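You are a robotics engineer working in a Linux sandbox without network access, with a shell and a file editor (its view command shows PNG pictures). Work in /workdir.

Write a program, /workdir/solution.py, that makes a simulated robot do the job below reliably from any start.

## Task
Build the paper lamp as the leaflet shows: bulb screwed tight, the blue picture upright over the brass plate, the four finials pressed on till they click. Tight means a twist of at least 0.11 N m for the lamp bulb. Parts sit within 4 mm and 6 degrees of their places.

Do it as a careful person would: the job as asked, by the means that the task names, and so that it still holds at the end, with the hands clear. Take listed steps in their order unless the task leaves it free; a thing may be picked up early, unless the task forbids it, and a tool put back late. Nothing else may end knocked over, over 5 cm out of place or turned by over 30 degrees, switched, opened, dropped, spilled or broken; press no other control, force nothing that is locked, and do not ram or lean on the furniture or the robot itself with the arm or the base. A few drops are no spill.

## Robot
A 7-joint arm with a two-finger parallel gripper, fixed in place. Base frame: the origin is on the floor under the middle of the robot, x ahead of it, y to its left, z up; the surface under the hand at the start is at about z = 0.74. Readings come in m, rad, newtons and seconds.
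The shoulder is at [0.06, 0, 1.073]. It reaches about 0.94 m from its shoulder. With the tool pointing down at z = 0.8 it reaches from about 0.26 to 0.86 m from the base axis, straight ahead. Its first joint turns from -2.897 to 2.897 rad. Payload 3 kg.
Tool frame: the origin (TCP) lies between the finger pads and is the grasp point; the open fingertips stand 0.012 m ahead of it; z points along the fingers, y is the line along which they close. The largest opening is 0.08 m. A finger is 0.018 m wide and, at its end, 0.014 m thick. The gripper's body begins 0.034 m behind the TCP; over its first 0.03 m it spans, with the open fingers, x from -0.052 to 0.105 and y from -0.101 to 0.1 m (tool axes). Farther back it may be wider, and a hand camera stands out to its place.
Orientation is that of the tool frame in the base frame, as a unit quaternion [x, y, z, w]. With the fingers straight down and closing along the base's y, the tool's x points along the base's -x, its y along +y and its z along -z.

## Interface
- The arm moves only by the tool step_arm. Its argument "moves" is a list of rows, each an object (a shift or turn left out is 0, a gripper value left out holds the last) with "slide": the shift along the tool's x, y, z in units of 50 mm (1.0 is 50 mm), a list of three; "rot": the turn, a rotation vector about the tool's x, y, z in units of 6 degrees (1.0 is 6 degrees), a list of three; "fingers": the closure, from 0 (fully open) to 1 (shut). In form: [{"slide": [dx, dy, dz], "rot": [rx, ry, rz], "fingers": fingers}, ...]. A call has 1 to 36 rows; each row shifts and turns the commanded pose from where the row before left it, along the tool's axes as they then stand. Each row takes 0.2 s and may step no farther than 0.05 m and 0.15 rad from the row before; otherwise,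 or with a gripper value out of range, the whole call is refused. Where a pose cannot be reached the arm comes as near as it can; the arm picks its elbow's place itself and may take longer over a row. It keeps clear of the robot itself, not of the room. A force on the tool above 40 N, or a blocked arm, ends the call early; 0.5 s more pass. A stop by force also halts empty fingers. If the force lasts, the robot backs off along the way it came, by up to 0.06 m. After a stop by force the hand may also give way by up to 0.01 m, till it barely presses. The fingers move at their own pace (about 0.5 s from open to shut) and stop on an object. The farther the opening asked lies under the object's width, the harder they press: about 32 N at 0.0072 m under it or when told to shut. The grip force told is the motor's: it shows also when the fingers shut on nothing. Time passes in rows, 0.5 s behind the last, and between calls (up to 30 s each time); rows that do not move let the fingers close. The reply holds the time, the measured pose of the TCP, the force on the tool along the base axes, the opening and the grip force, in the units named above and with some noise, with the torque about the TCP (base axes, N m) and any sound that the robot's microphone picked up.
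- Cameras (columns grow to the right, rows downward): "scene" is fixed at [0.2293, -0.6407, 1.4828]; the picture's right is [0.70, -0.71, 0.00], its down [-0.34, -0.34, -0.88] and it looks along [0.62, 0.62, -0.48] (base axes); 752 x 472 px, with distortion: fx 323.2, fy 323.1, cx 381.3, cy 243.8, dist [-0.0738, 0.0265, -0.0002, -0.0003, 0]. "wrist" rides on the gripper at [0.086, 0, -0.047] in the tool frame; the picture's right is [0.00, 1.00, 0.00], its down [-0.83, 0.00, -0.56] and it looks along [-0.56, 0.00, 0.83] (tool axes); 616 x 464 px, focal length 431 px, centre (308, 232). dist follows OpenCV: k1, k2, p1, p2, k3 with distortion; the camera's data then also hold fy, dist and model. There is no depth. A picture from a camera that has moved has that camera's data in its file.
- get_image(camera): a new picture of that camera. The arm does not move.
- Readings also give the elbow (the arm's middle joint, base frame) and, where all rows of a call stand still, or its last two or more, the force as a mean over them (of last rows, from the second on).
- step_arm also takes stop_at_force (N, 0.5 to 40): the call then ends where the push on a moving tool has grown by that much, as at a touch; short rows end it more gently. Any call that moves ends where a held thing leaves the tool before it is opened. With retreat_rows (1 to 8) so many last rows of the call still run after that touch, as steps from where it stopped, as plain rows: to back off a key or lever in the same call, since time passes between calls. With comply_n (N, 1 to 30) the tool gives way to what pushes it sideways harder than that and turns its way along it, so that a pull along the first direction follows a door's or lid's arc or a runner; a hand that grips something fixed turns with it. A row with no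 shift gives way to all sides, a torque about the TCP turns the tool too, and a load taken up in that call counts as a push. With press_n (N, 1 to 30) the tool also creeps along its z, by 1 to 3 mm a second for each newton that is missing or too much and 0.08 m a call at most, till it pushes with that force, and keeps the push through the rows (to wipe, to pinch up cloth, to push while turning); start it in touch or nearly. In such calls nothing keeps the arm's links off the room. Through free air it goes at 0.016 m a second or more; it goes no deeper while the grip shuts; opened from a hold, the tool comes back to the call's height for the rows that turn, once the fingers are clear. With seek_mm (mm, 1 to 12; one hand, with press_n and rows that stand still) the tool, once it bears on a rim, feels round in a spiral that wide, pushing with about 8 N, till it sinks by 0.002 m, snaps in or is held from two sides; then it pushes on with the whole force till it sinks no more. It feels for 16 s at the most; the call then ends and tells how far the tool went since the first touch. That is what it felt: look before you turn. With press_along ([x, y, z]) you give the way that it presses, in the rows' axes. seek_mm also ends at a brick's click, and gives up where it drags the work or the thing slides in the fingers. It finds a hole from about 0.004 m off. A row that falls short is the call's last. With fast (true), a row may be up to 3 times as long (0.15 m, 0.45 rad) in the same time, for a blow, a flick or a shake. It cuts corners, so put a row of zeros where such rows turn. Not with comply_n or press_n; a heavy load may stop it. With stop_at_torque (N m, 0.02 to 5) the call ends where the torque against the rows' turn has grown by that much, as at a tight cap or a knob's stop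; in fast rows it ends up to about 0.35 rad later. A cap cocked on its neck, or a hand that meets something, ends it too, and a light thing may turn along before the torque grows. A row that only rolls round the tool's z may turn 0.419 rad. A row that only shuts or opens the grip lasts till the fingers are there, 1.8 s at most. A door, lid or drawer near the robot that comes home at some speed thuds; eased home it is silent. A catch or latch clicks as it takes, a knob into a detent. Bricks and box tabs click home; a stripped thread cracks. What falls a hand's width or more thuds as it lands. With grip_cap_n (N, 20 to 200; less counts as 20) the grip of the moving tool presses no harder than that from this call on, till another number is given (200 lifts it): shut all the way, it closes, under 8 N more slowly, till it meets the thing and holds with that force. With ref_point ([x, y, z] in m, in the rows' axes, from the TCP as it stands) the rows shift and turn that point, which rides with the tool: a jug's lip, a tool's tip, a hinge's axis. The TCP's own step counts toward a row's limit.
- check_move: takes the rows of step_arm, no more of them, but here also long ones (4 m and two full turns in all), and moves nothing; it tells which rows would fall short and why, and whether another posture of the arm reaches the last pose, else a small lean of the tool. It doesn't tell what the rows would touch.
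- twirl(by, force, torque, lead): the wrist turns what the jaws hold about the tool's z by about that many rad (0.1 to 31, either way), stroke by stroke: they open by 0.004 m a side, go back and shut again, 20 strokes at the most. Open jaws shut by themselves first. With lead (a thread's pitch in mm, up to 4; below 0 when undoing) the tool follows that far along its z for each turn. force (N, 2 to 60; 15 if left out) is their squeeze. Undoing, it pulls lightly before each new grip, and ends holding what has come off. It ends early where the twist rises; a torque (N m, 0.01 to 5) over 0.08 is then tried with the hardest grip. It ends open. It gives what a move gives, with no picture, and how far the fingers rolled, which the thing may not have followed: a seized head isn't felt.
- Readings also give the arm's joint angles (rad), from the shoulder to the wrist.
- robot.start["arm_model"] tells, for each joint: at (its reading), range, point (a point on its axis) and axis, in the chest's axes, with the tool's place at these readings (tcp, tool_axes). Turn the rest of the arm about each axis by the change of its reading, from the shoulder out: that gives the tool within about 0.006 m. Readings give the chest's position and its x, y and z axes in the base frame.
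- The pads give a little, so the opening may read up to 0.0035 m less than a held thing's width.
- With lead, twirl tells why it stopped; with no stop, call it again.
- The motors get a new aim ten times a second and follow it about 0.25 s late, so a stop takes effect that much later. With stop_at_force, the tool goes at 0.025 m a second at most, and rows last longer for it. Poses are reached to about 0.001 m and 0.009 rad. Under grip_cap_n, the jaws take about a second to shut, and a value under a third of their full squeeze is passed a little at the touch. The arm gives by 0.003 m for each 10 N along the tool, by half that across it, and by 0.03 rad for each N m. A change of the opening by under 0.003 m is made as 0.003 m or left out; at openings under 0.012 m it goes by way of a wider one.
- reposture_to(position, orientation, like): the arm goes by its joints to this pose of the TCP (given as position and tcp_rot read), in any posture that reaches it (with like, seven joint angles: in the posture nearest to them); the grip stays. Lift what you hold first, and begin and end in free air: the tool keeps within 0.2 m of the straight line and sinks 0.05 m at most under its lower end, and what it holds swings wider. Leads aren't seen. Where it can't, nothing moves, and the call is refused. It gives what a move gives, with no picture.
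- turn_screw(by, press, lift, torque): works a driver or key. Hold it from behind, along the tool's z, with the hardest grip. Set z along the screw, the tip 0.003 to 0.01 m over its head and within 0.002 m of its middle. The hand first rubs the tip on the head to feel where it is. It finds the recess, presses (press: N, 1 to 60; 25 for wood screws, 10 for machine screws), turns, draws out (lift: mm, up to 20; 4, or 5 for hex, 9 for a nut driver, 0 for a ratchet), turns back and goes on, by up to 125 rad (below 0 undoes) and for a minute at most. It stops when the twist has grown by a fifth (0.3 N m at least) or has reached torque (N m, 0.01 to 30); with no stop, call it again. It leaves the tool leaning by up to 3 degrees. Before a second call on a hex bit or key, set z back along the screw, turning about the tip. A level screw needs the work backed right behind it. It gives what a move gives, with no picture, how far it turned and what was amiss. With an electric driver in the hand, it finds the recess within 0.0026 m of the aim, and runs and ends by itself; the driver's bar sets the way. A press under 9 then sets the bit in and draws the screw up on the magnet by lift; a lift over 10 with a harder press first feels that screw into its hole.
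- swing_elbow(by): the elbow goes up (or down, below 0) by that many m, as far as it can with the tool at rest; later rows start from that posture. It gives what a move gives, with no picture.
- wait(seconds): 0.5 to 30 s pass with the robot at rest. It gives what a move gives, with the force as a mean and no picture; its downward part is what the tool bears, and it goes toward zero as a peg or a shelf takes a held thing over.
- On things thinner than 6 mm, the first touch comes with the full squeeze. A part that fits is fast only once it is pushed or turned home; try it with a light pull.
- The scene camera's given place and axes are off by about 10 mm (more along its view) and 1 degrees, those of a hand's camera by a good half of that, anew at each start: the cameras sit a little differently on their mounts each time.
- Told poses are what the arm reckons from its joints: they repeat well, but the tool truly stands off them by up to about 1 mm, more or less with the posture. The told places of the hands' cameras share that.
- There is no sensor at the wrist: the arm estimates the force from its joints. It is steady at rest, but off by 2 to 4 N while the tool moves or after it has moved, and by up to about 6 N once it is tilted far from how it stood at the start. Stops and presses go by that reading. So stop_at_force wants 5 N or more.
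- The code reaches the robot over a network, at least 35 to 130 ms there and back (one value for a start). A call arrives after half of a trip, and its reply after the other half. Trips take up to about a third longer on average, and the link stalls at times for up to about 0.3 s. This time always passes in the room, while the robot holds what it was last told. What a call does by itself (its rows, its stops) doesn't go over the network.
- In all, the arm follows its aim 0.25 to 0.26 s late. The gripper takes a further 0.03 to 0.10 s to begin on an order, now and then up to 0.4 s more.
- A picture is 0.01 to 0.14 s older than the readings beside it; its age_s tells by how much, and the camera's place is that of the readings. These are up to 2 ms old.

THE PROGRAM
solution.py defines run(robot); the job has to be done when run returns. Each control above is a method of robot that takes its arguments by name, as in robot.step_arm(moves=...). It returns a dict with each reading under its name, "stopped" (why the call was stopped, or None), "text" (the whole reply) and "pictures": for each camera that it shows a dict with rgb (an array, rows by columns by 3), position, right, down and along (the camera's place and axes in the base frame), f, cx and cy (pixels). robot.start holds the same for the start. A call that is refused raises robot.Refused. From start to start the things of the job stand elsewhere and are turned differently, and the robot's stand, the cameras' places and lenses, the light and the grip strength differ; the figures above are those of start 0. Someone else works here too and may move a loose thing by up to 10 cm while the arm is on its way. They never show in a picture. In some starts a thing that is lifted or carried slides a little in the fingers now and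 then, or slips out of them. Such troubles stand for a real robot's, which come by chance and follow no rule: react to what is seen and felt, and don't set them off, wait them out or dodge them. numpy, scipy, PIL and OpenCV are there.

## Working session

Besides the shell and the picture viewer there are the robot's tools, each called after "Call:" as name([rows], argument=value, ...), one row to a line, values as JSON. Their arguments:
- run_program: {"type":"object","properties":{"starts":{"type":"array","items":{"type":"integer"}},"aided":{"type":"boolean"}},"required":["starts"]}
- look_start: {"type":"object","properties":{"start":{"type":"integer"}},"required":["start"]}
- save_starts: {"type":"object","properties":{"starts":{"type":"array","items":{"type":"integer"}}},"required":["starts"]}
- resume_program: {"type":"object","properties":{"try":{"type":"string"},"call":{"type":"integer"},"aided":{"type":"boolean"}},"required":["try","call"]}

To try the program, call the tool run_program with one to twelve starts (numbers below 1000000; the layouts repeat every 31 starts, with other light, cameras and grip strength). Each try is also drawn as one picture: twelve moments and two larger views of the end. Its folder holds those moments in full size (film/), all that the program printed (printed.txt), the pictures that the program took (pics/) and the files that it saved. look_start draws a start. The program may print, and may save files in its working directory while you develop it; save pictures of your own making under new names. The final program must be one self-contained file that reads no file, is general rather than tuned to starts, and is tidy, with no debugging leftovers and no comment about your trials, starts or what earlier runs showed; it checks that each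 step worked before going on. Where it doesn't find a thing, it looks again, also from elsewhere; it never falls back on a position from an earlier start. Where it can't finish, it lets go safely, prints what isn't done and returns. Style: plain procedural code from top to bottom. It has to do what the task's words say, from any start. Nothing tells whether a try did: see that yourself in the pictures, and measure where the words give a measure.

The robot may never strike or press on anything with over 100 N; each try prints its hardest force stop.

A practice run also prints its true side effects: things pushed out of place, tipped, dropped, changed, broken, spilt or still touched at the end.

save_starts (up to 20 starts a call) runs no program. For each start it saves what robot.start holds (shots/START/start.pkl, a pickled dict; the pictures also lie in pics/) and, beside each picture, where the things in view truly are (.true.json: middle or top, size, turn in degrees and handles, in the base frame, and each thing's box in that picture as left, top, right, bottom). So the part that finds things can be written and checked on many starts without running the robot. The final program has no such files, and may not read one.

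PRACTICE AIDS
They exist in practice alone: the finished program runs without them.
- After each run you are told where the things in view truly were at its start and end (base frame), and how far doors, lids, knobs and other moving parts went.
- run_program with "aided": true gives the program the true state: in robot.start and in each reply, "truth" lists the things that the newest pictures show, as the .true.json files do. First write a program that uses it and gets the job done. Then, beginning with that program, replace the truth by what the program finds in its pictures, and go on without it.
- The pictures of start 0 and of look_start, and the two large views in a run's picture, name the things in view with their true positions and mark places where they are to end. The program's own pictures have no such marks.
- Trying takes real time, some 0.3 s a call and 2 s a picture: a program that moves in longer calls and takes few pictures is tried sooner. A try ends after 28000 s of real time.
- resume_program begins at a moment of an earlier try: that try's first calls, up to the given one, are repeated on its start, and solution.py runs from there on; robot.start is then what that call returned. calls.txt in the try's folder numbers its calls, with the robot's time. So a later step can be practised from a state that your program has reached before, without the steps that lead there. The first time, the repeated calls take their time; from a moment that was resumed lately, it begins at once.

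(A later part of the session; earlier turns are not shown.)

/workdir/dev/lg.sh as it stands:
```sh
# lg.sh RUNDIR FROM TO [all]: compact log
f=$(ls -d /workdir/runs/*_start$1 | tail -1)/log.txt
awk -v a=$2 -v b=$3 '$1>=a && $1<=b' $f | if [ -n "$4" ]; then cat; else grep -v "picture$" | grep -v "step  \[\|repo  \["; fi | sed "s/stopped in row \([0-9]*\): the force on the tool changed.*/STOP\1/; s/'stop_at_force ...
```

Call:
run_program(starts=[411,424,455,420,421,422,423,427,428,429,430,431], aided=false)

```text
start 411: the program ran to its end; ended at 919 s after 524 calls; force stops 0; side effects: none; picture: runs/031_start411/film.png
truly, at the start (base frame, m): paper lamp base middle [0.542, 0.212, 0.767], turned 77.0 degrees; lamp post middle [0.65, 0.515, 0.847], turned 0.0 degrees; lamp post middle [0.65, 0.465, 0.847], turned -90.0 degrees; lamp post middle [0.65, 0.415, 0.847], turned 90.0 degrees; lamp post middle [0.65, 0.365, 0.847], turned 180.0 degrees; white lattice panel middle [0.663, -0.12, 0.825], turned -90.0 degrees; white lattice panel middle [0.613, -0.12, 0.825], turned -90.0 degrees; white lattice panel middle [0.567, -0.12, 0.825], turned -90.0 degrees; blue picture panel middle [0.513, -0.12, 0.825], turned -90.0 degrees; lamp top frame middle [0.516, 0.529, 0.769], turned 124.0 degrees; lamp bulb middle [0.4, 0.061, 0.755], turned -16.0 degrees; brass finial middle [0.513, -0.006, 0.749], turned 104.0 degrees; brass finial middle [0.554, 0.377, 0.749], turned 139.0 degrees; brass finial middle [0.699, 0.353, 0.749], turned -171.0 degrees; brass finial middle [0.702, 0.028, 0.749], turned -99.0 degrees
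truly, at the end (base frame, m): paper lamp base middle [0.506, 0.213, 0.767], turned 69.0 degrees; lamp post middle [0.428, 0.178, 0.858], turned -21.0 degrees; lamp post middle [0.471, 0.29, 0.857], turned -111.0 degrees; lamp post middle [0.54, 0.135, 0.857], turned 69.0 degrees; lamp post middle [0.583, 0.247, 0.858], turned 159.0 degrees; white lattice panel middle [0.527, 0.268, 0.853], turned 159.0 degrees; white lattice panel middle [0.484, 0.156, 0.853], turned -21.0 degrees; white lattice panel middle [0.45, 0.235, 0.853], turned -111.0 degrees; blue picture panel middle [0.561, 0.19, 0.853], turned 69.0 degrees; lamp top frame middle [0.506, 0.213, 0.963], turned 69.0 degrees; brass finial middle [0.428, 0.178, 0.962], turned 160.0 degrees; brass finial middle [0.583, 0.247, 0.962], turned -45.0 degrees; brass finial middle [0.471, 0.29, 0.962], turned 115.0 degrees; brass finial middle [0.54, 0.135, 0.962], turned -62.0 degrees
919 The lamp is built.

start 424: the program ran to its end; ended at 1001 s after 539 calls; force stops 0; side effects: none; picture: runs/031_start424/film.png
truly, at the start (base frame, m): paper lamp base middle [0.83, -0.027, 0.767], turned -102.0 degrees; lamp post middle [0.8, 0.415, 0.847], turned 0.0 degrees; lamp post middle [0.8, 0.365, 0.847], turned -90.0 degrees; lamp post middle [0.8, 0.315, 0.847], turned 90.0 degrees; lamp post middle [0.8, 0.265, 0.847], turned 180.0 degrees; white lattice panel middle [0.813, -0.22, 0.825], turned -90.0 degrees; white lattice panel middle [0.763, -0.22, 0.825], turned -90.0 degrees; white lattice panel middle [0.717, -0.22, 0.825], turned -90.0 degrees; blue picture panel middle [0.663, -0.22, 0.825], turned -90.0 degrees; lamp top frame middle [0.629, 0.412, 0.769], turned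 158.0 degrees; lamp bulb middle [0.926, -0.18, 0.755], turned -22.0 degrees; brass finial middle [0.851, 0.12, 0.749], turned 57.0 degrees; brass finial middle [0.761, 0.157, 0.749], turned -9.0 degrees; brass finial middle [0.567, 0.241, 0.749], turned -114.0 degrees; brass finial middle [0.598, -0.187, 0.749], turned -174.0 degrees
truly, at the end (base frame, m): paper lamp base middle [0.722, -0.029, 0.767], turned -104.0 degrees; lamp post middle [0.649, -0.073, 0.857], turned -14.0 degrees; lamp post middle [0.678, 0.044, 0.858], turned -104.0 degrees; lamp post middle [0.766, -0.101, 0.858], turned 76.0 degrees; lamp post middle [0.794, 0.015, 0.858], turned 166.0 degrees; white lattice panel middle [0.707, -0.088, 0.853], turned -13.0 degrees; white lattice panel middle [0.735, 0.029, 0.853], turned 166.0 degrees; white lattice panel middle [0.78, -0.044, 0.853], turned 76.0 degrees; blue picture panel middle [0.664, -0.014, 0.853], turned -104.0 degrees; lamp top frame middle [0.721, -0.029, 0.963], turned 77.0 degrees; brass finial middle [0.766, -0.101, 0.962], turned -131.0 degrees; brass finial middle [0.678, 0.044, 0.962], turned 96.0 degrees; brass finial middle [0.649, -0.073, 0.962], turned -125.0 degrees; brass finial middle [0.794, 0.015, 0.962], turned -58.0 degrees
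236 Trouble: the bulb has moved.
1001 The lamp is built.

start 455: the program ran to its end; ended at 1077 s after 579 calls; force stops 0; side effects: none; picture: runs/031_start455/film.png
truly, at the start (base frame, m): paper lamp base middle [0.83, -0.027, 0.767], turned -102.0 degrees; lamp post middle [0.8, 0.415, 0.847], turned 0.0 degrees; lamp post middle [0.8, 0.365, 0.847], turned -90.0 degrees; lamp post middle [0.8, 0.315, 0.847], turned 90.0 degrees; lamp post middle [0.8, 0.265, 0.847], turned 180.0 degrees; white lattice panel middle [0.813, -0.22, 0.825], turned -90.0 degrees; white lattice panel middle [0.763, -0.22, 0.825], turned -90.0 degrees; white lattice panel middle [0.717, -0.22, 0.825], turned -90.0 degrees; blue picture panel middle [0.663, -0.22, 0.825], turned -90.0 degrees; lamp top frame middle [0.629, 0.412, 0.769], turned 158.0 degrees; lamp bulb middle [0.926, -0.18, 0.755], turned -22.0 degrees; brass finial middle [0.851, 0.12, 0.749], turned 57.0 degrees; brass finial middle [0.761, 0.157, 0.749], turned -9.0 degrees; brass finial middle [0.567, 0.241, 0.749], turned -114.0 degrees; brass finial middle [0.598, -0.187, 0.749], turned -174.0 degrees
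truly, at the end (base frame, m): paper lamp base middle [0.721, -0.027, 0.767], turned -96.0 degrees; lamp post middle [0.655, -0.08, 0.857], turned -6.0 degrees; lamp post middle [0.667, 0.039, 0.858], turned -96.0 degrees; lamp post middle [0.775, -0.093, 0.858], turned 85.0 degrees; lamp post middle [0.787, 0.027, 0.857], turned 175.0 degrees; white lattice panel middle [0.715, -0.087, 0.853], turned -6.0 degrees; white lattice panel middle [0.727, 0.032, 0.853], turned 174.0 degrees; white lattice panel middle [0.781, -0.032, 0.853], turned 85.0 degrees; blue picture panel middle [0.662, -0.02, 0.853], turned -96.0 degrees; lamp top frame middle [0.721, -0.027, 0.963], turned 84.0 degrees; brass finial middle [0.775, -0.093, 0.962], turned -68.0 degrees; brass finial middle [0.667, 0.039, 0.962], turned 104.0 degrees; brass finial middle [0.655, -0.08, 0.962], turned -121.0 degrees; brass finial middle [0.787, 0.027, 0.962], turned -50.0 degrees
212 Trouble: the bulb is not where it should be.
882 Trouble: the finial is not where it should be.
1077 The lamp is built.

start 420: the program ran to its end; ended at 1139 s after 615 calls; force stops 0; side effects: none; picture: runs/031_start420/film.png
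truly, at the start (base frame, m): paper lamp base middle [0.77, 0.195, 0.767], turned 102.0 degrees; lamp post middle [0.75, 0.515, 0.847], turned 0.0 degrees; lamp post middle [0.75, 0.465, 0.847], turned -90.0 degrees; lamp post middle [0.75, 0.415, 0.847], turned 90.0 degrees; lamp post middle [0.75, 0.365, 0.847], turned 180.0 degrees; white lattice panel middle [0.763, -0.12, 0.825], turned -90.0 degrees; white lattice panel middle [0.713, -0.12, 0.825], turned -90.0 degrees; white lattice panel middle [0.667, -0.12, 0.825], turned -90.0 degrees; blue picture panel middle [0.613, -0.12, 0.825], turned -90.0 degrees; lamp top frame middle [0.613, 0.454, 0.769], turned 62.0 degrees; lamp bulb middle [0.891, -0.158, 0.755], turned -16.0 degrees; brass finial middle [0.478, 0.401, 0.749], turned -48.0 degrees; brass finial middle [0.759, 0.02, 0.749], turned 152.0 degrees; brass finial middle [0.731, -0.029, 0.749], turned 47.0 degrees; brass finial middle [0.644, 0.046, 0.749], turned -4.0 degrees
truly, at the end (base frame, m): paper lamp base middle [0.706, 0.187, 0.767], turned 102.0 degrees; lamp post middle [0.659, 0.116, 0.858], turned 12.0 degrees; lamp post middle [0.635, 0.234, 0.857], turned -78.0 degrees; lamp post middle [0.777, 0.141, 0.857], turned 102.0 degrees; lamp post middle [0.752, 0.258, 0.857], turned -168.0 degrees; white lattice panel middle [0.694, 0.246, 0.853], turned -168.0 degrees; white lattice panel middle [0.718, 0.129, 0.853], turned 12.0 degrees; white lattice panel middle [0.647, 0.174, 0.853], turned -78.0 degrees; blue picture panel middle [0.765, 0.2, 0.853], turned 102.0 degrees; lamp top frame middle [0.705, 0.188, 0.963], turned 102.0 degrees; brass finial middle [0.752, 0.259, 0.962], turned -37.0 degrees; brass finial middle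 [0.777, 0.141, 0.962], turned -50.0 degrees; brass finial middle [0.635, 0.234, 0.962], turned 153.0 degrees; brass finial middle [0.659, 0.116, 0.962], turned -129.0 degrees
943 Trouble: the finial slipped out of the fingers.
1060 Trouble: the finial slipped out of the fingers.
1138 The lamp is built.

start 421: the program ran to its end; ended at 896 s after 502 calls; force stops 0; side effects: none; picture: runs/031_start421/film.png
truly, at the start (base frame, m): paper lamp base middle [0.532, 0.285, 0.767], turned 166.0 degrees; lamp post middle [0.7, 0.515, 0.847], turned 0.0 degrees; lamp post middle [0.7, 0.465, 0.847], turned -90.0 degrees; lamp post middle [0.7, 0.415, 0.847], turned 90.0 degrees; lamp post middle [0.7, 0.365, 0.847], turned 180.0 degrees; white lattice panel middle [0.713, -0.12, 0.825], turned -90.0 degrees; white lattice panel middle [0.663, -0.12, 0.825], turned -90.0 degrees; white lattice panel middle [0.617, -0.12, 0.825], turned -90.0 degrees; blue picture panel middle [0.563, -0.12, 0.825], turned -90.0 degrees; lamp top frame middle [0.498, 0.554, 0.769], turned 143.0 degrees; lamp bulb middle [0.62, 0.141, 0.755], turned 157.0 degrees; brass finial middle [0.505, -0.058, 0.749], turned 168.0 degrees; brass finial middle [0.65, 0.449, 0.749], turned 157.0 degrees; brass finial middle [0.533, 0.106, 0.749], turned 45.0 degrees; brass finial middle [0.702, 0.303, 0.749], turned -10.0 degrees
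truly, at the end (base frame, m): paper lamp base middle [0.503, 0.262, 0.767], turned 173.0 degrees; lamp post middle [0.437, 0.209, 0.858], turned -7.0 degrees; lamp post middle [0.451, 0.328, 0.857], turned -97.0 degrees; lamp post middle [0.556, 0.195, 0.857], turned 83.0 degrees; lamp post middle [0.57, 0.315, 0.858], turned 173.0 degrees; white lattice panel middle [0.563, 0.255, 0.853], turned 83.0 degrees; white lattice panel middle [0.497, 0.202, 0.853], turned -6.0 degrees; white lattice panel middle [0.444, 0.269, 0.853], turned -97.0 degrees; blue picture panel middle [0.511, 0.321, 0.853], turned 173.0 degrees; lamp top frame middle [0.504, 0.262, 0.963], turned 173.0 degrees; brass finial middle [0.451, 0.328, 0.962], turned 126.0 degrees; brass finial middle [0.437, 0.209, 0.962], turned -97.0 degrees; brass finial middle [0.571, 0.315, 0.962], turned 121.0 degrees; brass finial middle [0.556, 0.195, 0.962], turned -77.0 degrees
50 Trouble: the leaflet is not to be seen.
896 The lamp is built.

start 422: the program ran to its end; ended at 877 s after 469 calls; force stops 0; side effects: none; picture: runs/031_start422/film.png
truly, at the start (base frame, m): paper lamp base middle [0.755, 0.107, 0.767], turned -90.0 degrees; lamp post middle [0.7, 0.465, 0.847], turned 0.0 degrees; lamp post middle [0.7, 0.415, 0.847], turned -90.0 degrees; lamp post middle [0.7, 0.365, 0.847], turned 90.0 degrees; lamp post middle [0.7, 0.315, 0.847], turned 180.0 degrees; white lattice panel middle [0.713, -0.17, 0.825], turned -90.0 degrees; white lattice panel middle [0.663, -0.17, 0.825], turned -90.0 degrees; white lattice panel middle [0.617, -0.17, 0.825], turned -90.0 degrees; blue picture panel middle [0.563, -0.17, 0.825], turned -90.0 degrees; lamp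 top frame middle [0.539, 0.514, 0.769], turned 95.0 degrees; lamp bulb middle [0.584, 0.05, 0.755], turned -103.0 degrees; brass finial middle [0.549, 0.273, 0.749], turned 122.0 degrees; brass finial middle [0.564, -0.037, 0.749], turned 166.0 degrees; brass finial middle [0.432, 0.166, 0.749], turned 144.0 degrees; brass finial middle [0.604, 0.142, 0.749], turned -140.0 degrees
truly, at the end (base frame, m): paper lamp base middle [0.718, 0.106, 0.767], turned -98.0 degrees; lamp post middle [0.65, 0.055, 0.857], turned -8.0 degrees; lamp post middle [0.667, 0.174, 0.857], turned -99.0 degrees; lamp post middle [0.769, 0.039, 0.857], turned 82.0 degrees; lamp post middle [0.786, 0.158, 0.858], turned 172.0 degrees; white lattice panel middle [0.778, 0.099, 0.853], turned 82.0 degrees; white lattice panel middle [0.726, 0.166, 0.853], turned 172.0 degrees; white lattice panel middle [0.709, 0.047, 0.853], turned -8.0 degrees; blue picture panel middle [0.659, 0.115, 0.853], turned -98.0 degrees; lamp top frame middle [0.717, 0.106, 0.963], turned 81.0 degrees; brass finial middle [0.769, 0.039, 0.962], turned -98.0 degrees; brass finial middle [0.65, 0.055, 0.962], turned -118.0 degrees; brass finial middle [0.667, 0.174, 0.962], turned 115.0 degrees; brass finial middle [0.786, 0.158, 0.962], turned -22.0 degrees; paper lamp leaflet middle [0.958, 0.028, 0.873], turned -90.0 degrees
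877 The lamp is built.

start 423: the program ran to its end; ended at 892 s after 474 calls; force stops 0; side effects: none; picture: runs/031_start423/film.png
truly, at the start (base frame, m): paper lamp base middle [0.714, 0.198, 0.767], turned -92.0 degrees; lamp post middle [0.75, 0.465, 0.847], turned 0.0 degrees; lamp post middle [0.75, 0.415, 0.847], turned -90.0 degrees; lamp post middle [0.75, 0.365, 0.847], turned 90.0 degrees; lamp post middle [0.75, 0.315, 0.847], turned 180.0 degrees; white lattice panel middle [0.763, -0.17, 0.825], turned -90.0 degrees; white lattice panel middle [0.713, -0.17, 0.825], turned -90.0 degrees; white lattice panel middle [0.667, -0.17, 0.825], turned -90.0 degrees; blue picture panel middle [0.613, -0.17, 0.825], turned -90.0 degrees; lamp top frame middle [0.629, 0.498, 0.769], turned 174.0 degrees; lamp bulb middle [0.485, -0.019, 0.755], turned -24.0 degrees; brass finial middle [0.537, 0.224, 0.749], turned 173.0 degrees; brass finial middle [0.595, 0.219, 0.749], turned -51.0 degrees; brass finial middle [0.663, -0.004, 0.749], turned -79.0 degrees; brass finial middle [0.509, 0.288, 0.749], turned -76.0 degrees
truly, at the end (base frame, m): paper lamp base middle [0.705, 0.172, 0.767], turned -85.0 degrees; lamp post middle [0.651, 0.107, 0.857], turned 5.0 degrees; lamp post middle [0.64, 0.226, 0.857], turned -85.0 degrees; lamp post middle [0.771, 0.118, 0.857], turned 95.0 degrees; lamp post middle [0.759, 0.238, 0.858], turned -175.0 degrees; white lattice panel middle [0.765, 0.178, 0.853], turned 95.0 degrees; white lattice panel middle [0.699, 0.232, 0.853], turned -174.0 degrees; white lattice panel middle [0.711, 0.112, 0.853], turned 5.0 degrees; blue picture panel middle [0.645, 0.166, 0.853], turned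 -85.0 degrees; lamp top frame middle [0.704, 0.172, 0.963], turned 95.0 degrees; brass finial middle [0.771, 0.118, 0.962], turned -86.0 degrees; brass finial middle [0.759, 0.238, 0.962], turned -14.0 degrees; brass finial middle [0.64, 0.226, 0.962], turned 119.0 degrees; brass finial middle [0.651, 0.107, 0.962], turned -106.0 degrees
892 The lamp is built.

start 427: the program ran to its end; ended at 902 s after 500 calls; force stops 0; side effects: none; picture: runs/031_start427/film.png
truly, at the start (base frame, m): paper lamp base middle [0.699, 0.164, 0.767], turned 39.0 degrees; lamp post middle [0.7, 0.515, 0.847], turned 0.0 degrees; lamp post middle [0.7, 0.465, 0.847], turned -90.0 degrees; lamp post middle [0.7, 0.415, 0.847], turned 90.0 degrees; lamp post middle [0.7, 0.365, 0.847], turned 180.0 degrees; white lattice panel middle [0.713, -0.12, 0.825], turned -90.0 degrees; white lattice panel middle [0.663, -0.12, 0.825], turned -90.0 degrees; white lattice panel middle [0.617, -0.12, 0.825], turned -90.0 degrees; blue picture panel middle [0.563, -0.12, 0.825], turned -90.0 degrees; lamp top frame middle [0.522, 0.572, 0.769], turned -94.0 degrees; lamp bulb middle [0.501, -0.204, 0.755], turned 9.0 degrees; brass finial middle [0.753, 0.017, 0.749], turned 18.0 degrees; brass finial middle [0.425, 0.283, 0.749], turned 115.0 degrees; brass finial middle [0.583, 0.003, 0.749], turned 121.0 degrees; brass finial middle [0.439, 0.086, 0.749], turned -1.0 degrees
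truly, at the end (base frame, m): paper lamp base middle [0.699, 0.165, 0.767], turned 39.0 degrees; lamp post middle [0.615, 0.173, 0.857], turned -50.0 degrees; lamp post middle [0.708, 0.249, 0.858], turned -141.0 degrees; lamp post middle [0.69, 0.08, 0.858], turned 39.0 degrees; lamp post middle [0.784, 0.156, 0.857], turned 129.0 degrees; white lattice panel middle [0.746, 0.202, 0.853], turned 129.0 degrees; white lattice panel middle [0.661, 0.211, 0.853], turned -141.0 degrees; white lattice panel middle [0.653, 0.126, 0.853], turned -51.0 degrees; blue picture panel middle [0.736, 0.118, 0.853], turned 39.0 degrees; lamp top frame middle [0.699, 0.164, 0.963], turned -140.0 degrees; lamp bulb middle [0.699, 0.165, 0.807], turned 127.0 degrees; brass finial middle [0.69, 0.08, 0.962], turned -113.0 degrees; brass finial middle [0.784, 0.156, 0.962], turned -77.0 degrees; brass finial middle [0.615, 0.173, 0.962], turned 153.0 degrees; brass finial middle [0.708, 0.249, 0.962], turned 111.0 degrees; paper lamp leaflet middle [0.933, 0.214, 0.873], turned -90.0 degrees
902 The lamp is built.

start 428: the program ran to its end; ended at 1054 s after 606 calls; force stops 0; side effects: none; picture: runs/031_start428/film.png
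truly, at the start (base frame, m): paper lamp base middle [0.566, 0.188, 0.767], turned 25.0 degrees; lamp post middle [0.7, 0.465, 0.847], turned 0.0 degrees; lamp post middle [0.7, 0.415, 0.847], turned -90.0 degrees; lamp post middle [0.7, 0.365, 0.847], turned 90.0 degrees; lamp post middle [0.7, 0.315, 0.847], turned 180.0 degrees; white lattice panel middle [0.713, -0.17, 0.825], turned -90.0 degrees; white lattice panel middle [0.663, -0.17, 0.825], turned -90.0 degrees; white lattice panel middle [0.617, -0.17, 0.825], turned -90.0 degrees; blue picture panel middle [0.563, -0.17, 0.825], turned -90.0 degrees; lamp top frame middle [0.541, 0.504, 0.769], turned -153.0 degrees; lamp bulb middle [0.468, 0.006, 0.755], turned 173.0 degrees; brass finial middle [0.528, -0.064, 0.749], turned 161.0 degrees; brass finial middle [0.775, -0.083, 0.749], turned 56.0 degrees; brass finial middle [0.625, 0.01, 0.749], turned -125.0 degrees; brass finial middle [0.777, 0.087, 0.749], turned 159.0 degrees
truly, at the end (base frame, m): paper lamp base middle [0.565, 0.188, 0.767], turned 25.0 degrees; lamp post middle [0.535, 0.108, 0.858], turned 25.0 degrees; lamp post middle [0.486, 0.217, 0.857], turned -67.0 degrees; lamp post middle [0.645, 0.158, 0.857], turned 114.0 degrees; lamp post middle [0.595, 0.267, 0.858], turned -156.0 degrees; white lattice panel middle [0.619, 0.213, 0.853], turned 114.0 degrees; white lattice panel middle [0.54, 0.242, 0.853], turned -155.0 degrees; blue picture panel middle [0.589, 0.133, 0.853], turned 25.0 degrees; lamp top frame middle [0.565, 0.187, 0.963], turned -156.0 degrees; brass finial middle [0.595, 0.267, 0.962], turned 115.0 degrees; brass finial middle [0.535, 0.108, 0.962], turned -63.0 degrees; brass finial middle [0.486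, 0.217, 0.962], turned 138.0 degrees; brass finial middle [0.645, 0.158, 0.962], turned -51.0 degrees
126 Trouble: the fingers did not get hold of the bulb.
171 Trouble: the fingers did not get hold of the bulb.
217 Trouble: the fingers did not get hold of the bulb.
262 Trouble: the fingers did not get hold of the bulb.
1054 The lamp is built.

start 429: the program ran to its end; ended at 881 s after 472 calls; force stops 0; side effects: none; picture: runs/031_start429/film.png
truly, at the start (base frame, m): paper lamp base middle [0.76, 0.009, 0.767], turned 48.0 degrees; lamp post middle [0.75, 0.365, 0.847], turned 0.0 degrees; lamp post middle [0.75, 0.315, 0.847], turned -90.0 degrees; lamp post middle [0.75, 0.265, 0.847], turned 90.0 degrees; lamp post middle [0.75, 0.215, 0.847], turned 180.0 degrees; white lattice panel middle [0.763, -0.27, 0.825], turned -90.0 degrees; white lattice panel middle [0.713, -0.27, 0.825], turned -90.0 degrees; white lattice panel middle [0.667, -0.27, 0.825], turned -90.0 degrees; blue picture panel middle [0.613, -0.27, 0.825], turned -90.0 degrees; lamp top frame middle [0.612, 0.293, 0.769], turned 171.0 degrees; lamp bulb middle [0.587, -0.03, 0.755], turned 52.0 degrees; brass finial middle [0.612, 0.129, 0.749], turned 94.0 degrees; brass finial middle [0.475, 0.065, 0.749], turned -32.0 degrees; brass finial middle [0.483, -0.049, 0.749], turned -142.0 degrees; brass finial middle [0.685, -0.147, 0.749], turned -169.0 degrees
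truly, at the end (base frame, m): paper lamp base middle [0.726, 0.009, 0.767], turned 41.0 degrees; lamp post middle [0.641, 0.016, 0.857], turned -50.0 degrees; lamp post middle [0.732, 0.094, 0.857], turned -139.0 degrees; lamp post middle [0.719, -0.076, 0.857], turned 41.0 degrees; lamp post middle [0.81, 0.003, 0.857], turned 131.0 degrees; white lattice panel middle [0.771, 0.048, 0.853], turned 131.0 degrees; white lattice panel middle [0.686, 0.055, 0.853], turned -139.0 degrees; white lattice panel middle [0.68, -0.029, 0.853], turned -50.0 degrees; blue picture panel middle [0.765, -0.036, 0.853], turned 41.0 degrees; lamp top frame middle [0.726, 0.01, 0.963], turned -139.0 degrees; lamp bulb middle [0.726, 0.009, 0.807], turned 127.0 degrees; brass finial middle [0.732, 0.094, 0.962], turned 106.0 degrees; brass finial middle [0.641, 0.016, 0.963], turned 134.0 degrees; brass finial middle [0.719, -0.076, 0.962], turned -115.0 degrees; brass finial middle [0.81, 0.003, 0.962], turned -84.0 degrees
881 The lamp is built.

start 430: the program ran to its end; ended at 1105 s after 670 calls; force stops 0; side effects: none; picture: runs/031_start430/film.png
truly, at the start (base frame, m): paper lamp base middle [0.838, 0.08, 0.767], turned 59.0 degrees; lamp post middle [0.8, 0.415, 0.847], turned 0.0 degrees; lamp post middle [0.8, 0.365, 0.847], turned -90.0 degrees; lamp post middle [0.8, 0.315, 0.847], turned 90.0 degrees; lamp post middle [0.8, 0.265, 0.847], turned 180.0 degrees; white lattice panel middle [0.813, -0.22, 0.825], turned -90.0 degrees; white lattice panel middle [0.763, -0.22, 0.825], turned -90.0 degrees; white lattice panel middle [0.717, -0.22, 0.825], turned -90.0 degrees; blue picture panel middle [0.663, -0.22, 0.825], turned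 -90.0 degrees; lamp top frame middle [0.638, 0.404, 0.769], turned -143.0 degrees; lamp bulb middle [0.666, -0.064, 0.755], turned 53.0 degrees; brass finial middle [0.538, 0.196, 0.749], turned 152.0 degrees; brass finial middle [0.645, 0.02, 0.749], turned -62.0 degrees; brass finial middle [0.544, 0.024, 0.749], turned -82.0 degrees; brass finial middle [0.634, 0.12, 0.749], turned 154.0 degrees
truly, at the end (base frame, m): paper lamp base middle [0.726, 0.06, 0.767], turned 52.0 degrees; lamp post middle [0.641, 0.05, 0.857], turned -38.0 degrees; lamp post middle [0.716, 0.144, 0.858], turned -128.0 degrees; lamp post middle [0.735, -0.026, 0.858], turned 52.0 degrees; lamp post middle [0.81, 0.069, 0.857], turned 141.0 degrees; white lattice panel middle [0.679, 0.097, 0.853], turned -128.0 degrees; white lattice panel middle [0.763, 0.106, 0.853], turned 142.0 degrees; white lattice panel middle [0.688, 0.012, 0.853], turned -39.0 degrees; blue picture panel middle [0.772, 0.022, 0.853], turned 52.0 degrees; lamp top frame middle [0.726, 0.059, 0.963], turned -129.0 degrees; lamp bulb middle [0.726, 0.06, 0.807], turned 97.0 degrees; brass finial middle [0.716, 0.145, 0.962], turned 134.0 degrees; brass finial middle [0.81, 0.069, 0.962], turned -60.0 degrees; brass finial middle [0.735, -0.027, 0.962], turned -103.0 degrees; brass finial middle [0.641, 0.05, 0.962], turned -160.0 degrees
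225 Trouble: the bulb has moved.
640 Trouble: the panel has slid in the fingers.
1105 The lamp is built.

start 431: the program ran to its end; ended at 1221 s after 755 calls; force stops 0; side effects: none; picture: runs/031_start431/film.png
truly, at the start (base frame, m): paper lamp base middle [0.545, 0.078, 0.767], turned 64.0 degrees; lamp post middle [0.7, 0.465, 0.847], turned 0.0 degrees; lamp post middle [0.7, 0.415, 0.847], turned -90.0 degrees; lamp post middle [0.7, 0.365, 0.847], turned 90.0 degrees; lamp post middle [0.7, 0.315, 0.847], turned 180.0 degrees; white lattice panel middle [0.713, -0.17, 0.825], turned -90.0 degrees; white lattice panel middle [0.663, -0.17, 0.825], turned -90.0 degrees; white lattice panel middle [0.617, -0.17, 0.825], turned -90.0 degrees; blue picture panel middle [0.563, -0.17, 0.825], turned -90.0 degrees; lamp top frame middle [0.532, 0.469, 0.769], turned -180.0 degrees; lamp bulb middle [0.809, 0.046, 0.755], turned 4.0 degrees; brass finial middle [0.604, 0.26, 0.749], turned -18.0 degrees; brass finial middle [0.689, 0.213, 0.749], turned -110.0 degrees; brass finial middle [0.485, 0.281, 0.749], turned 1.0 degrees; brass finial middle [0.73, 0.264, 0.749], turned 142.0 degrees
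truly, at the end (base frame, m): paper lamp base middle [0.536, 0.074, 0.767], turned 69.0 degrees; lamp post middle [0.458, 0.04, 0.857], turned -20.0 degrees; lamp post middle [0.502, 0.152, 0.858], turned -111.0 degrees; lamp post middle [0.579, 0.001, 0.874], turned 70.0 degrees; lamp post middle [0.621, 0.113, 0.874], turned 159.0 degrees; white lattice panel middle [0.56, 0.133, 0.853], turned 162.0 degrees; white lattice panel middle [0.515, 0.022, 0.853], turned -17.0 degrees; white lattice panel middle [0.48, 0.096, 0.853], turned -112.0 degrees; blue picture panel middle [0.599, 0.058, 0.853], turned 69.0 degrees; lamp top frame middle [0.548, 0.074, 0.982], turned 71.0 degrees; lamp bulb middle [0.536, 0.074, 0.807], turned 41.0 degrees; brass finial middle [0.625, 0.111, 0.978], turned -39.0 degrees; brass finial middle [0.585, -0.002, 0.978], turned -79.0 degrees; brass finial middle [0.569, 0.375, 0.749], turned 89.0 degrees
605 Trouble: the finial slipped out of the fingers.
999 Trouble: the finial does not go into its seat.
1045 Trouble: the base is not to be seen.
1087 Trouble: the base is not to be seen.
1129 Trouble: the base is not to be seen.
1170 Trouble: the base is not to be seen.
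1211 Trouble: the base is not to be seen.
1221 Not done: the finial 3 is not in place.
```

```bash
cd /workdir && ls && wc -l src/*.py && ls runs | tail -15 && bash dev/lg.sh 431 560 1100 | cut -c1-220 | head -150
```

```text
dev
pics
runs
shots
solution.py
src
src_020
src_024
src_025
src_027
src_old
start0
  167 src/00_head.py
  137 src/10_plan.py
  139 src/20_move.py
  275 src/30_see.py
  230 src/40_stock.py
  330 src/50_handle.py
  298 src/60_job.py
 1576 total
030_start358
030_start362
030_start389
031_start411
031_start420
031_start421
031_start422
031_start423
031_start424
031_start427
031_start428
031_start429
031_start430
031_start431
031_start455
 569.1 load frame [(0.92, 634), (0.93, 635), (0.93, 636), (0.08, 72), (0.14, 133), (0.92, 628)] change [-0.9 -0.12 0.45] [-0.03 0. -0. ] 
 569.1 #293 step {saf: 8} [ 544.7 76.8 1019.8] F [ 0. 1. -2.] g 13.8 
 573.0 #297 step {saf: 5} [544.4 77.4 992. ] F [ 2. -0. -1.] g 13.8 
 578.0 enter True 11.1
 578.0 #298 step {saf: 6} [545. 77.6 981.7] F [ 1. -1. 1.] g 13.8 ['STOP14
 581.3 lower rest 0.8
 587.4 follow base True [(0.85, 1269)] 
 587.4 sits frame True (0.78, 676)
 587.4 TAKE finial:3 at [742.77 254.25 748.99] lean 15 skew 0 w 34
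 596.6 follow finial:3 True [(0.81, 150)] 
 597.7 #310 step {saf: 10} [732.4 263.7 755.9] F [2. 0. 1.] g 33.8 
 605.3 PRINT Trouble: the finial slipped out of the fingers.
 628.8 follow base True [(0.74, 2433)] 
 628.8 follow finial:0 True [(0.98, 168)] 
 628.8 follow finial:1 True [(0.96, 304)] 
 628.8 follow finial:2 True [(0.99, 305)] 
 636.7 follow finial:3 False [(0.17, 19)] 
 636.7 search finial:3 True [(0.97, 408), (0.62, 263)] [685.66 267.5 749. ]
 636.7 TAKE finial:1 at [589.07 265.24 748.99] lean 30 skew 0 w 34
 641.7 follow finial:1 True [(0.81, 148)] 
 642.8 #344 step {saf: 10} [604.6 260.5 757.2] F [ 1. -0. 1.] g 34.0 
 657.4 load finial:1 [(0.82, 74), (0.63, 85), (0.58, 81), (0.48, 81), (0.45, 80), (0.75, 67), (0.47, 68), (0.65, 106), (0.61, 107), (0.55, 77)] change [-1.11 0.02 -0.76] 
 657.4 follow base False [(0.24, 216)] 
 657.4 #352 step {saf: 8} [630.7 99.2 988.7] F [ 1. -1. -0.] g 17.0 
 661.2 #356 step {saf: 5} [631.6 99.5 963.4] F [ 0. -0. 3.] g 17.0 
 666.0 enter True 2.3
 666.0 #357 step {saf: 6} [631.3 100.2 963.3] F [-0. -2. 2.] g 17.0 ['STOP5
 667.6 lower rest 2.2
 667.6 #358 step {'press_n': 20} [631.4 99.7 961.9] F [-1. -1. 19.] g 17.0 ['heard: snap']
 673.2 TAKE finial:0 at [469.18 280.61 749. ] lean 0 skew 0 w 34
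 682.1 follow finial:0 True [(0.93, 179)] 
 683.1 #368 step {saf: 10} [483. 281.5 754.1] F [ 3. 1. -0.] g 34.0 
 700.0 load finial:0 [(0.67, 94), (0.62, 80), (0.37, 45), (0.15, 16), (0.13, 11), (0.04, 4), (0.38, 58), (0.22, 38), (0.16, 28), (0.69, 92)] change [-1.02 -0.04 -0.29] [ 
 700.0 follow base True [(0.67, 480)] 
 700.0 #377 step {saf: 8} [463.1 47.3 985.5] F [ 1. -3. 1.] g 17.0 
 703.6 #381 step {saf: 5} [462.9 46.5 960.9] F [ 1. -2. 1.] g 17.0 ['STOP21
 708.7 enter True 2.1
 708.7 #382 step {saf: 6} [462.8 46.6 960.9] F [ 2. -2. 0.] g 17.0 ['STOP3
 709.9 lower rest 2.1
 709.9 #383 step {'press_n': 20} [463.1 47.1 959.6] F [-0. -1. 20.] g 17.0 ['heard: snap']
 715.2 TAKE finial:2 at [695.09 227.91 749. ] lean 15 skew 0 w 34
 727.1 follow finial:2 True [(0.85, 159)] 
 728.2 #396 step {saf: 10} [690.2 213.7 756. ] F [1. 1. 1.] g 34.0 
 743.8 load finial:2 [(0.74, 72), (0.58, 51), (0.0, 0), (0.39, 32), (0.18, 12), (0.73, 61), (0.39, 34), (0.19, 22), (0.17, 26), (0.75, 73)] change [ 0.32 -0.02 0.2 ] [-0.
 743.8 follow base False [(0.45, 289)] 
 743.8 #407 step {saf: 8} [572.2 -9.3 987.2] F [ 1. -2. -1.] g 17.3 
 747.7 #411 step {saf: 5} [572.3 -10.5 962. ] F [ 1. -2. 2.] g 17.3 ['STOP21
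 752.7 enter True 2.0
 752.7 #412 step {saf: 6} [572.4 -10.1 961.9] F [ 1. -2. 0.] g 17.3 ['STOP5
 754.3 lower rest 1.9
 754.3 #413 step {'press_n': 20} [571.9 -9.7 956.2] F [-1. -3. 18.] g 16.8 ['heard: snap']
 759.8 TAKE finial:3 at [685.66 267.5 749. ] lean 0 skew 90 w 50
 777.4 follow finial:3 True [(0.8, 148)] 
 778.4 #426 step {saf: 10} [701.8 265.7 753.8] F [2. 0. 1.] g 49.9 
 783.6 PUT DOWN [551.89 374.17 749. ]
 788.9 #432 step {saf: 6} [567.6 374.1 765.8] F [ 1. -0. 0.] g 30.6 
 790.6 #433 step {saf: 6} [567.9 374.6 753.4] F [ 0. -0. 1.] g 30.6 ['STOP15
 794.1 lower rest -0.1
 797.7 follow finial:3 True [(0.81, 154)] 
 797.7 TAKE finial:3 at [552.05 373.8 749. ] lean 0 skew 0 w 34
 803.4 follow finial:3 True [(0.89, 171)] 
 804.5 #443 step {saf: 10} [566.6 374.8 753.6] F [1. 1. 0.] g 33.6 
 818.1 load finial:3 [(0.71, 90), (0.66, 74), (0.31, 31), (0.24, 20), (0.15, 12), (0.5, 57), (0.34, 43), (0.3, 47), (0.1, 17), (0.72, 91)] change [-0.64 -0.08 -0.21] [ 0.
 818.1 follow base False [(0.09, 83)] 
 818.1 #452 step {saf: 8} [518.7 162.7 985.9] F [ 2. 1. -2.] g 16.6 
 822.1 #456 step {saf: 5} [518.1 162.1 983. ] F [ 1. 2. -0.] g 16.6 ['STOP3
 824.4 #458 step {saf: 8} [520.6 163.4 992.8] F [ 1. 1. -3.] g 16.6 
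 827.5 #462 step {saf: 5} [519.4 162.3 983. ] F [ 1. 2. -0.] g 16.6 ['STOP7
 830.6 #464 step {saf: 8} [516.8 163.2 993.1] F [ 2. 2. -3.] g 16.6 
 833.7 #468 step {saf: 5} [515.9 163.1 983.3] F [ 1. 1. -0.] g 16.6 ['STOP7
 836.8 #470 step {saf: 8} [517.8 160.1 993.2] F [ 1. 1. -2.] g 16.6 
 839.9 #474 step {saf: 5} [518.1 160.9 982.9] F [ 1. 1. -1.] g 16.6 ['STOP8
 843.1 #476 step {saf: 8} [518.8 165. 992.4] F [ 2. 0. -2.] g 16.6 
 846.2 #480 step {saf: 5} [518.6 164.6 983. ] F [ 2. 1. -1.] g 16.6 ['STOP7
 849.4 #482 step {saf: 8} [518.2 163.6 992.6] F [ 2. 2. -3.] g 16.6 
 852.5 #486 step {saf: 5} [518.4 162.6 982.9] F [-0. 1. 0.] g 16.6 ['STOP7
 855.7 #488 step {saf: 8} [519.8 161. 992.7] F [ 1. 2. -2.] g 16.6 
 858.7 #492 step {saf: 5} [520.5 160.9 982.9] F [ 2. 2. -1.] g 16.6 ['STOP8
 861.9 #494 step {saf: 8} [516.2 164.9 992.7] F [ 2. 0. -2.] g 16.6 
 865.2 #498 step {saf: 5} [516.7 165.3 983.1] F [ 2. 2. -1.] g 16.6 ['STOP7
 868.4 #500 step {saf: 8} [520.7 164.7 993.1] F [ 1. 2. -2.] g 16.6 
 871.4 #504 step {saf: 5} [520. 164.2 983. ] F [3. 1. 0.] g 16.6 ['STOP8
 874.6 #506 step {saf: 8} [516.2 161.5 992.5] F [ 2. 2. -2.] g 16.6 
 877.9 #510 step {saf: 5} [515.9 160.5 983.1] F [ 3. 1. -0.] g 16.6 ['STOP7
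 881.0 #512 step {saf: 8} [522.6 161.8 993.4] F [ 0. 3. -2.] g 16.6 
 884.3 #516 step {saf: 5} [522.3 162.2 982.8] F [ 1. 2. -1.] g 16.6 ['STOP8
 887.5 #518 step {saf: 8} [514.5 163.7 992.9] F [ 3. 1. -2.] g 16.6 
 890.8 #522 step {saf: 5} [514.1 163.3 983.2] F [ 2. 1. -0.] g 16.6 ['STOP7
 893.9 #524 step {saf: 8} [517.9 158.9 993.3] F [ 2. 2. -2.] g 16.6 
 897.1 #528 step {saf: 5} [518.9 158.5 983. ] F [ 0. 2. -0.] g 16.6 ['STOP7
 900.4 #530 step {saf: 8} [518. 167.1 992.6] F [ 1. 0. -3.] g 16.6 
 903.6 #534 step {saf: 5} [518.1 166.9 983.2] F [1. 2. 0.] g 16.6 ['STOP7
 906.6 enter False 31.9
 906.6 #536 step {saf: 15} [ 518.1 166.5 1001.9] F [ 2. 2. -2.] g 16.6 
 909.9 load finial:3 [(0.73, 92), (0.69, 80), (0.28, 26), (0.08, 7), (0.2, 15), (0.55, 61), (0.34, 42), (0.4, 56), (0.22, 36), (0.73, 93)] change [-0.02 -0.07 0.01] [ 0. 
 909.9 follow base False [(0.09, 91)] 
 909.9 #540 step {saf: 8} [518.2 162.9 986.6] F [ 1. 1. -2.] g 16.6 
 913.8 #544 step {saf: 5} [518.5 162.6 982.9] F [2. 2. 1.] g 16.6 ['STOP3
 916.2 #546 step {saf: 8} [520. 162.7 993.1] F [ 1. 1. -3.] g 16.6 
 919.2 #550 step {saf: 5} [520. 162.5 982.8] F [1. 1. 0.] g 16.6 ['STOP6
 922.2 #552 step {saf: 8} [516.8 163.2 992.9] F [ 2. 2. -3.] g 16.6 
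 925.2 #556 step {saf: 5} [516.3 163.3 983.1] F [ 1. 2. -0.] g 16.6 ['STOP7
 928.2 #558 step {saf: 8} [518.3 161.2 992.6] F [ 1. 2. -2.] g 16.6 
 931.2 #562 step {saf: 5} [518. 160.5 983. ] F [ 1. 3. -1.] g 16.6 ['STOP7
 934.4 #564 step {saf: 8} [518.2 164.6 992.8] F [ 1. 1. -3.] g 16.6 
 937.5 #568 step {saf: 5} [518.7 164.9 983. ] F [ 1. 1. -0.] g 16.6 ['STOP8
 940.7 #570 step {saf: 8} [518. 162.6 992.9] F [ 2. 2. -3.] g 16.6 
 943.8 #574 step {saf: 5} [519. 162.4 983.2] F [1. 2. 0.] g 16.6 ['STOP7
 947.0 #576 step {saf: 8} [520. 160.6 992.5] F [ 3. 2. -3.] g 16.6 
 950.1 #580 step {saf: 5} [519.5 160.8 982.7] F [ 2. 2. -1.] g 16.6 ['STOP7
 953.2 #582 step {saf: 8} [516.5 164.5 992.8] F [ 2. 0. -2.] g 16.6 
 956.4 #586 step {saf: 5} [516.8 164.4 983. ] F [2. 2. 1.] g 16.6 ['STOP7
 959.5 #588 step {saf: 8} [520.2 164.8 993.3] F [ 2. 2. -3.] g 16.6 
 962.5 #592 step {saf: 5} [521.1 164.6 982.9] F [ 2. 2. -0.] g 16.6 ['STOP8
 965.8 #594 step {saf: 8} [516.1 161.5 992.6] F [ 3. 2. -3.] g 16.6 
 969.0 #598 step {saf: 5} [516.5 160.6 982.9] F [2. 3. 1.] g 16.6 ['STOP7
 972.1 #600 step {saf: 8} [522.3 162.6 992.9] F [ 2. 2. -2.] g 16.6 
 975.3 #604 step {saf: 5} [521.9 162. 982.7] F [ 1. 2. -1.] g 16.6 ['STOP7
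 978.5 #606 step {saf: 8} [514.5 162.9 993.1] F [ 3. 2. -2.] g 16.6 
 981.8 #610 step {saf: 5} [514.8 162.8 983.1] F [ 1. 1. -0.] g 16.6 ['STOP7
 985.0 #612 step {saf: 8} [517.5 158.9 992.8] F [ 2. 2. -4.] g 16.6 
 988.2 #616 step {saf: 5} [517.9 159.1 982.8] F [1. 2. 0.] g 16.6 ['STOP8
 991.4 #618 step {saf: 8} [518.9 166.2 992.6] F [ 3. 0. -3.] g 16.6 
 994.7 #622 step {saf: 5} [518.5 167.1 983.1] F [ 1. 2. -0.] g 16.6 ['STOP7
 997.9 enter False 31.8
 997.9 #624 step {saf: 15} [ 518.7 166.6 1001.7] F [ 2. 2. -4.] g 16.6 
 999.1 PRINT Trouble: the finial does not go into its seat.
 999.1 PUT DOWN [552.99 374.86 749. ]
1007.0 #629 step {saf: 6} [567.6 374.5 765.4] F [ 0. 1. -0.] g 16.6 
1008.5 #630 step {saf: 6} [567.5 374.9 753.2] F [ 1. -0. 1.] g 16.6 ['STOP14
1011.9 lower rest -0.2
1015.7 follow finial:3 True [(0.89, 177)] 
1038.2 follow base False [(0.22, 819)] 
1038.2 follow finial:3 True [(0.99, 256)] 
1045.0 follow base False [(0.29, 447)] 
1045.0 search base False [(0.31, 1592), (0.21, 1106), (0.18, 838)] 
1045.0 PRINT Trouble: the base is not to be seen.
1080.5 follow finial:3 True [(0.96, 295)] 
1086.9 follow base False [(0.25, 359)] 
1086.9 search base False [(0.31, 1420), (0.23, 216), (0.18, 823)] 
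1086.9 PRINT Trouble: the base is not to be seen.
```

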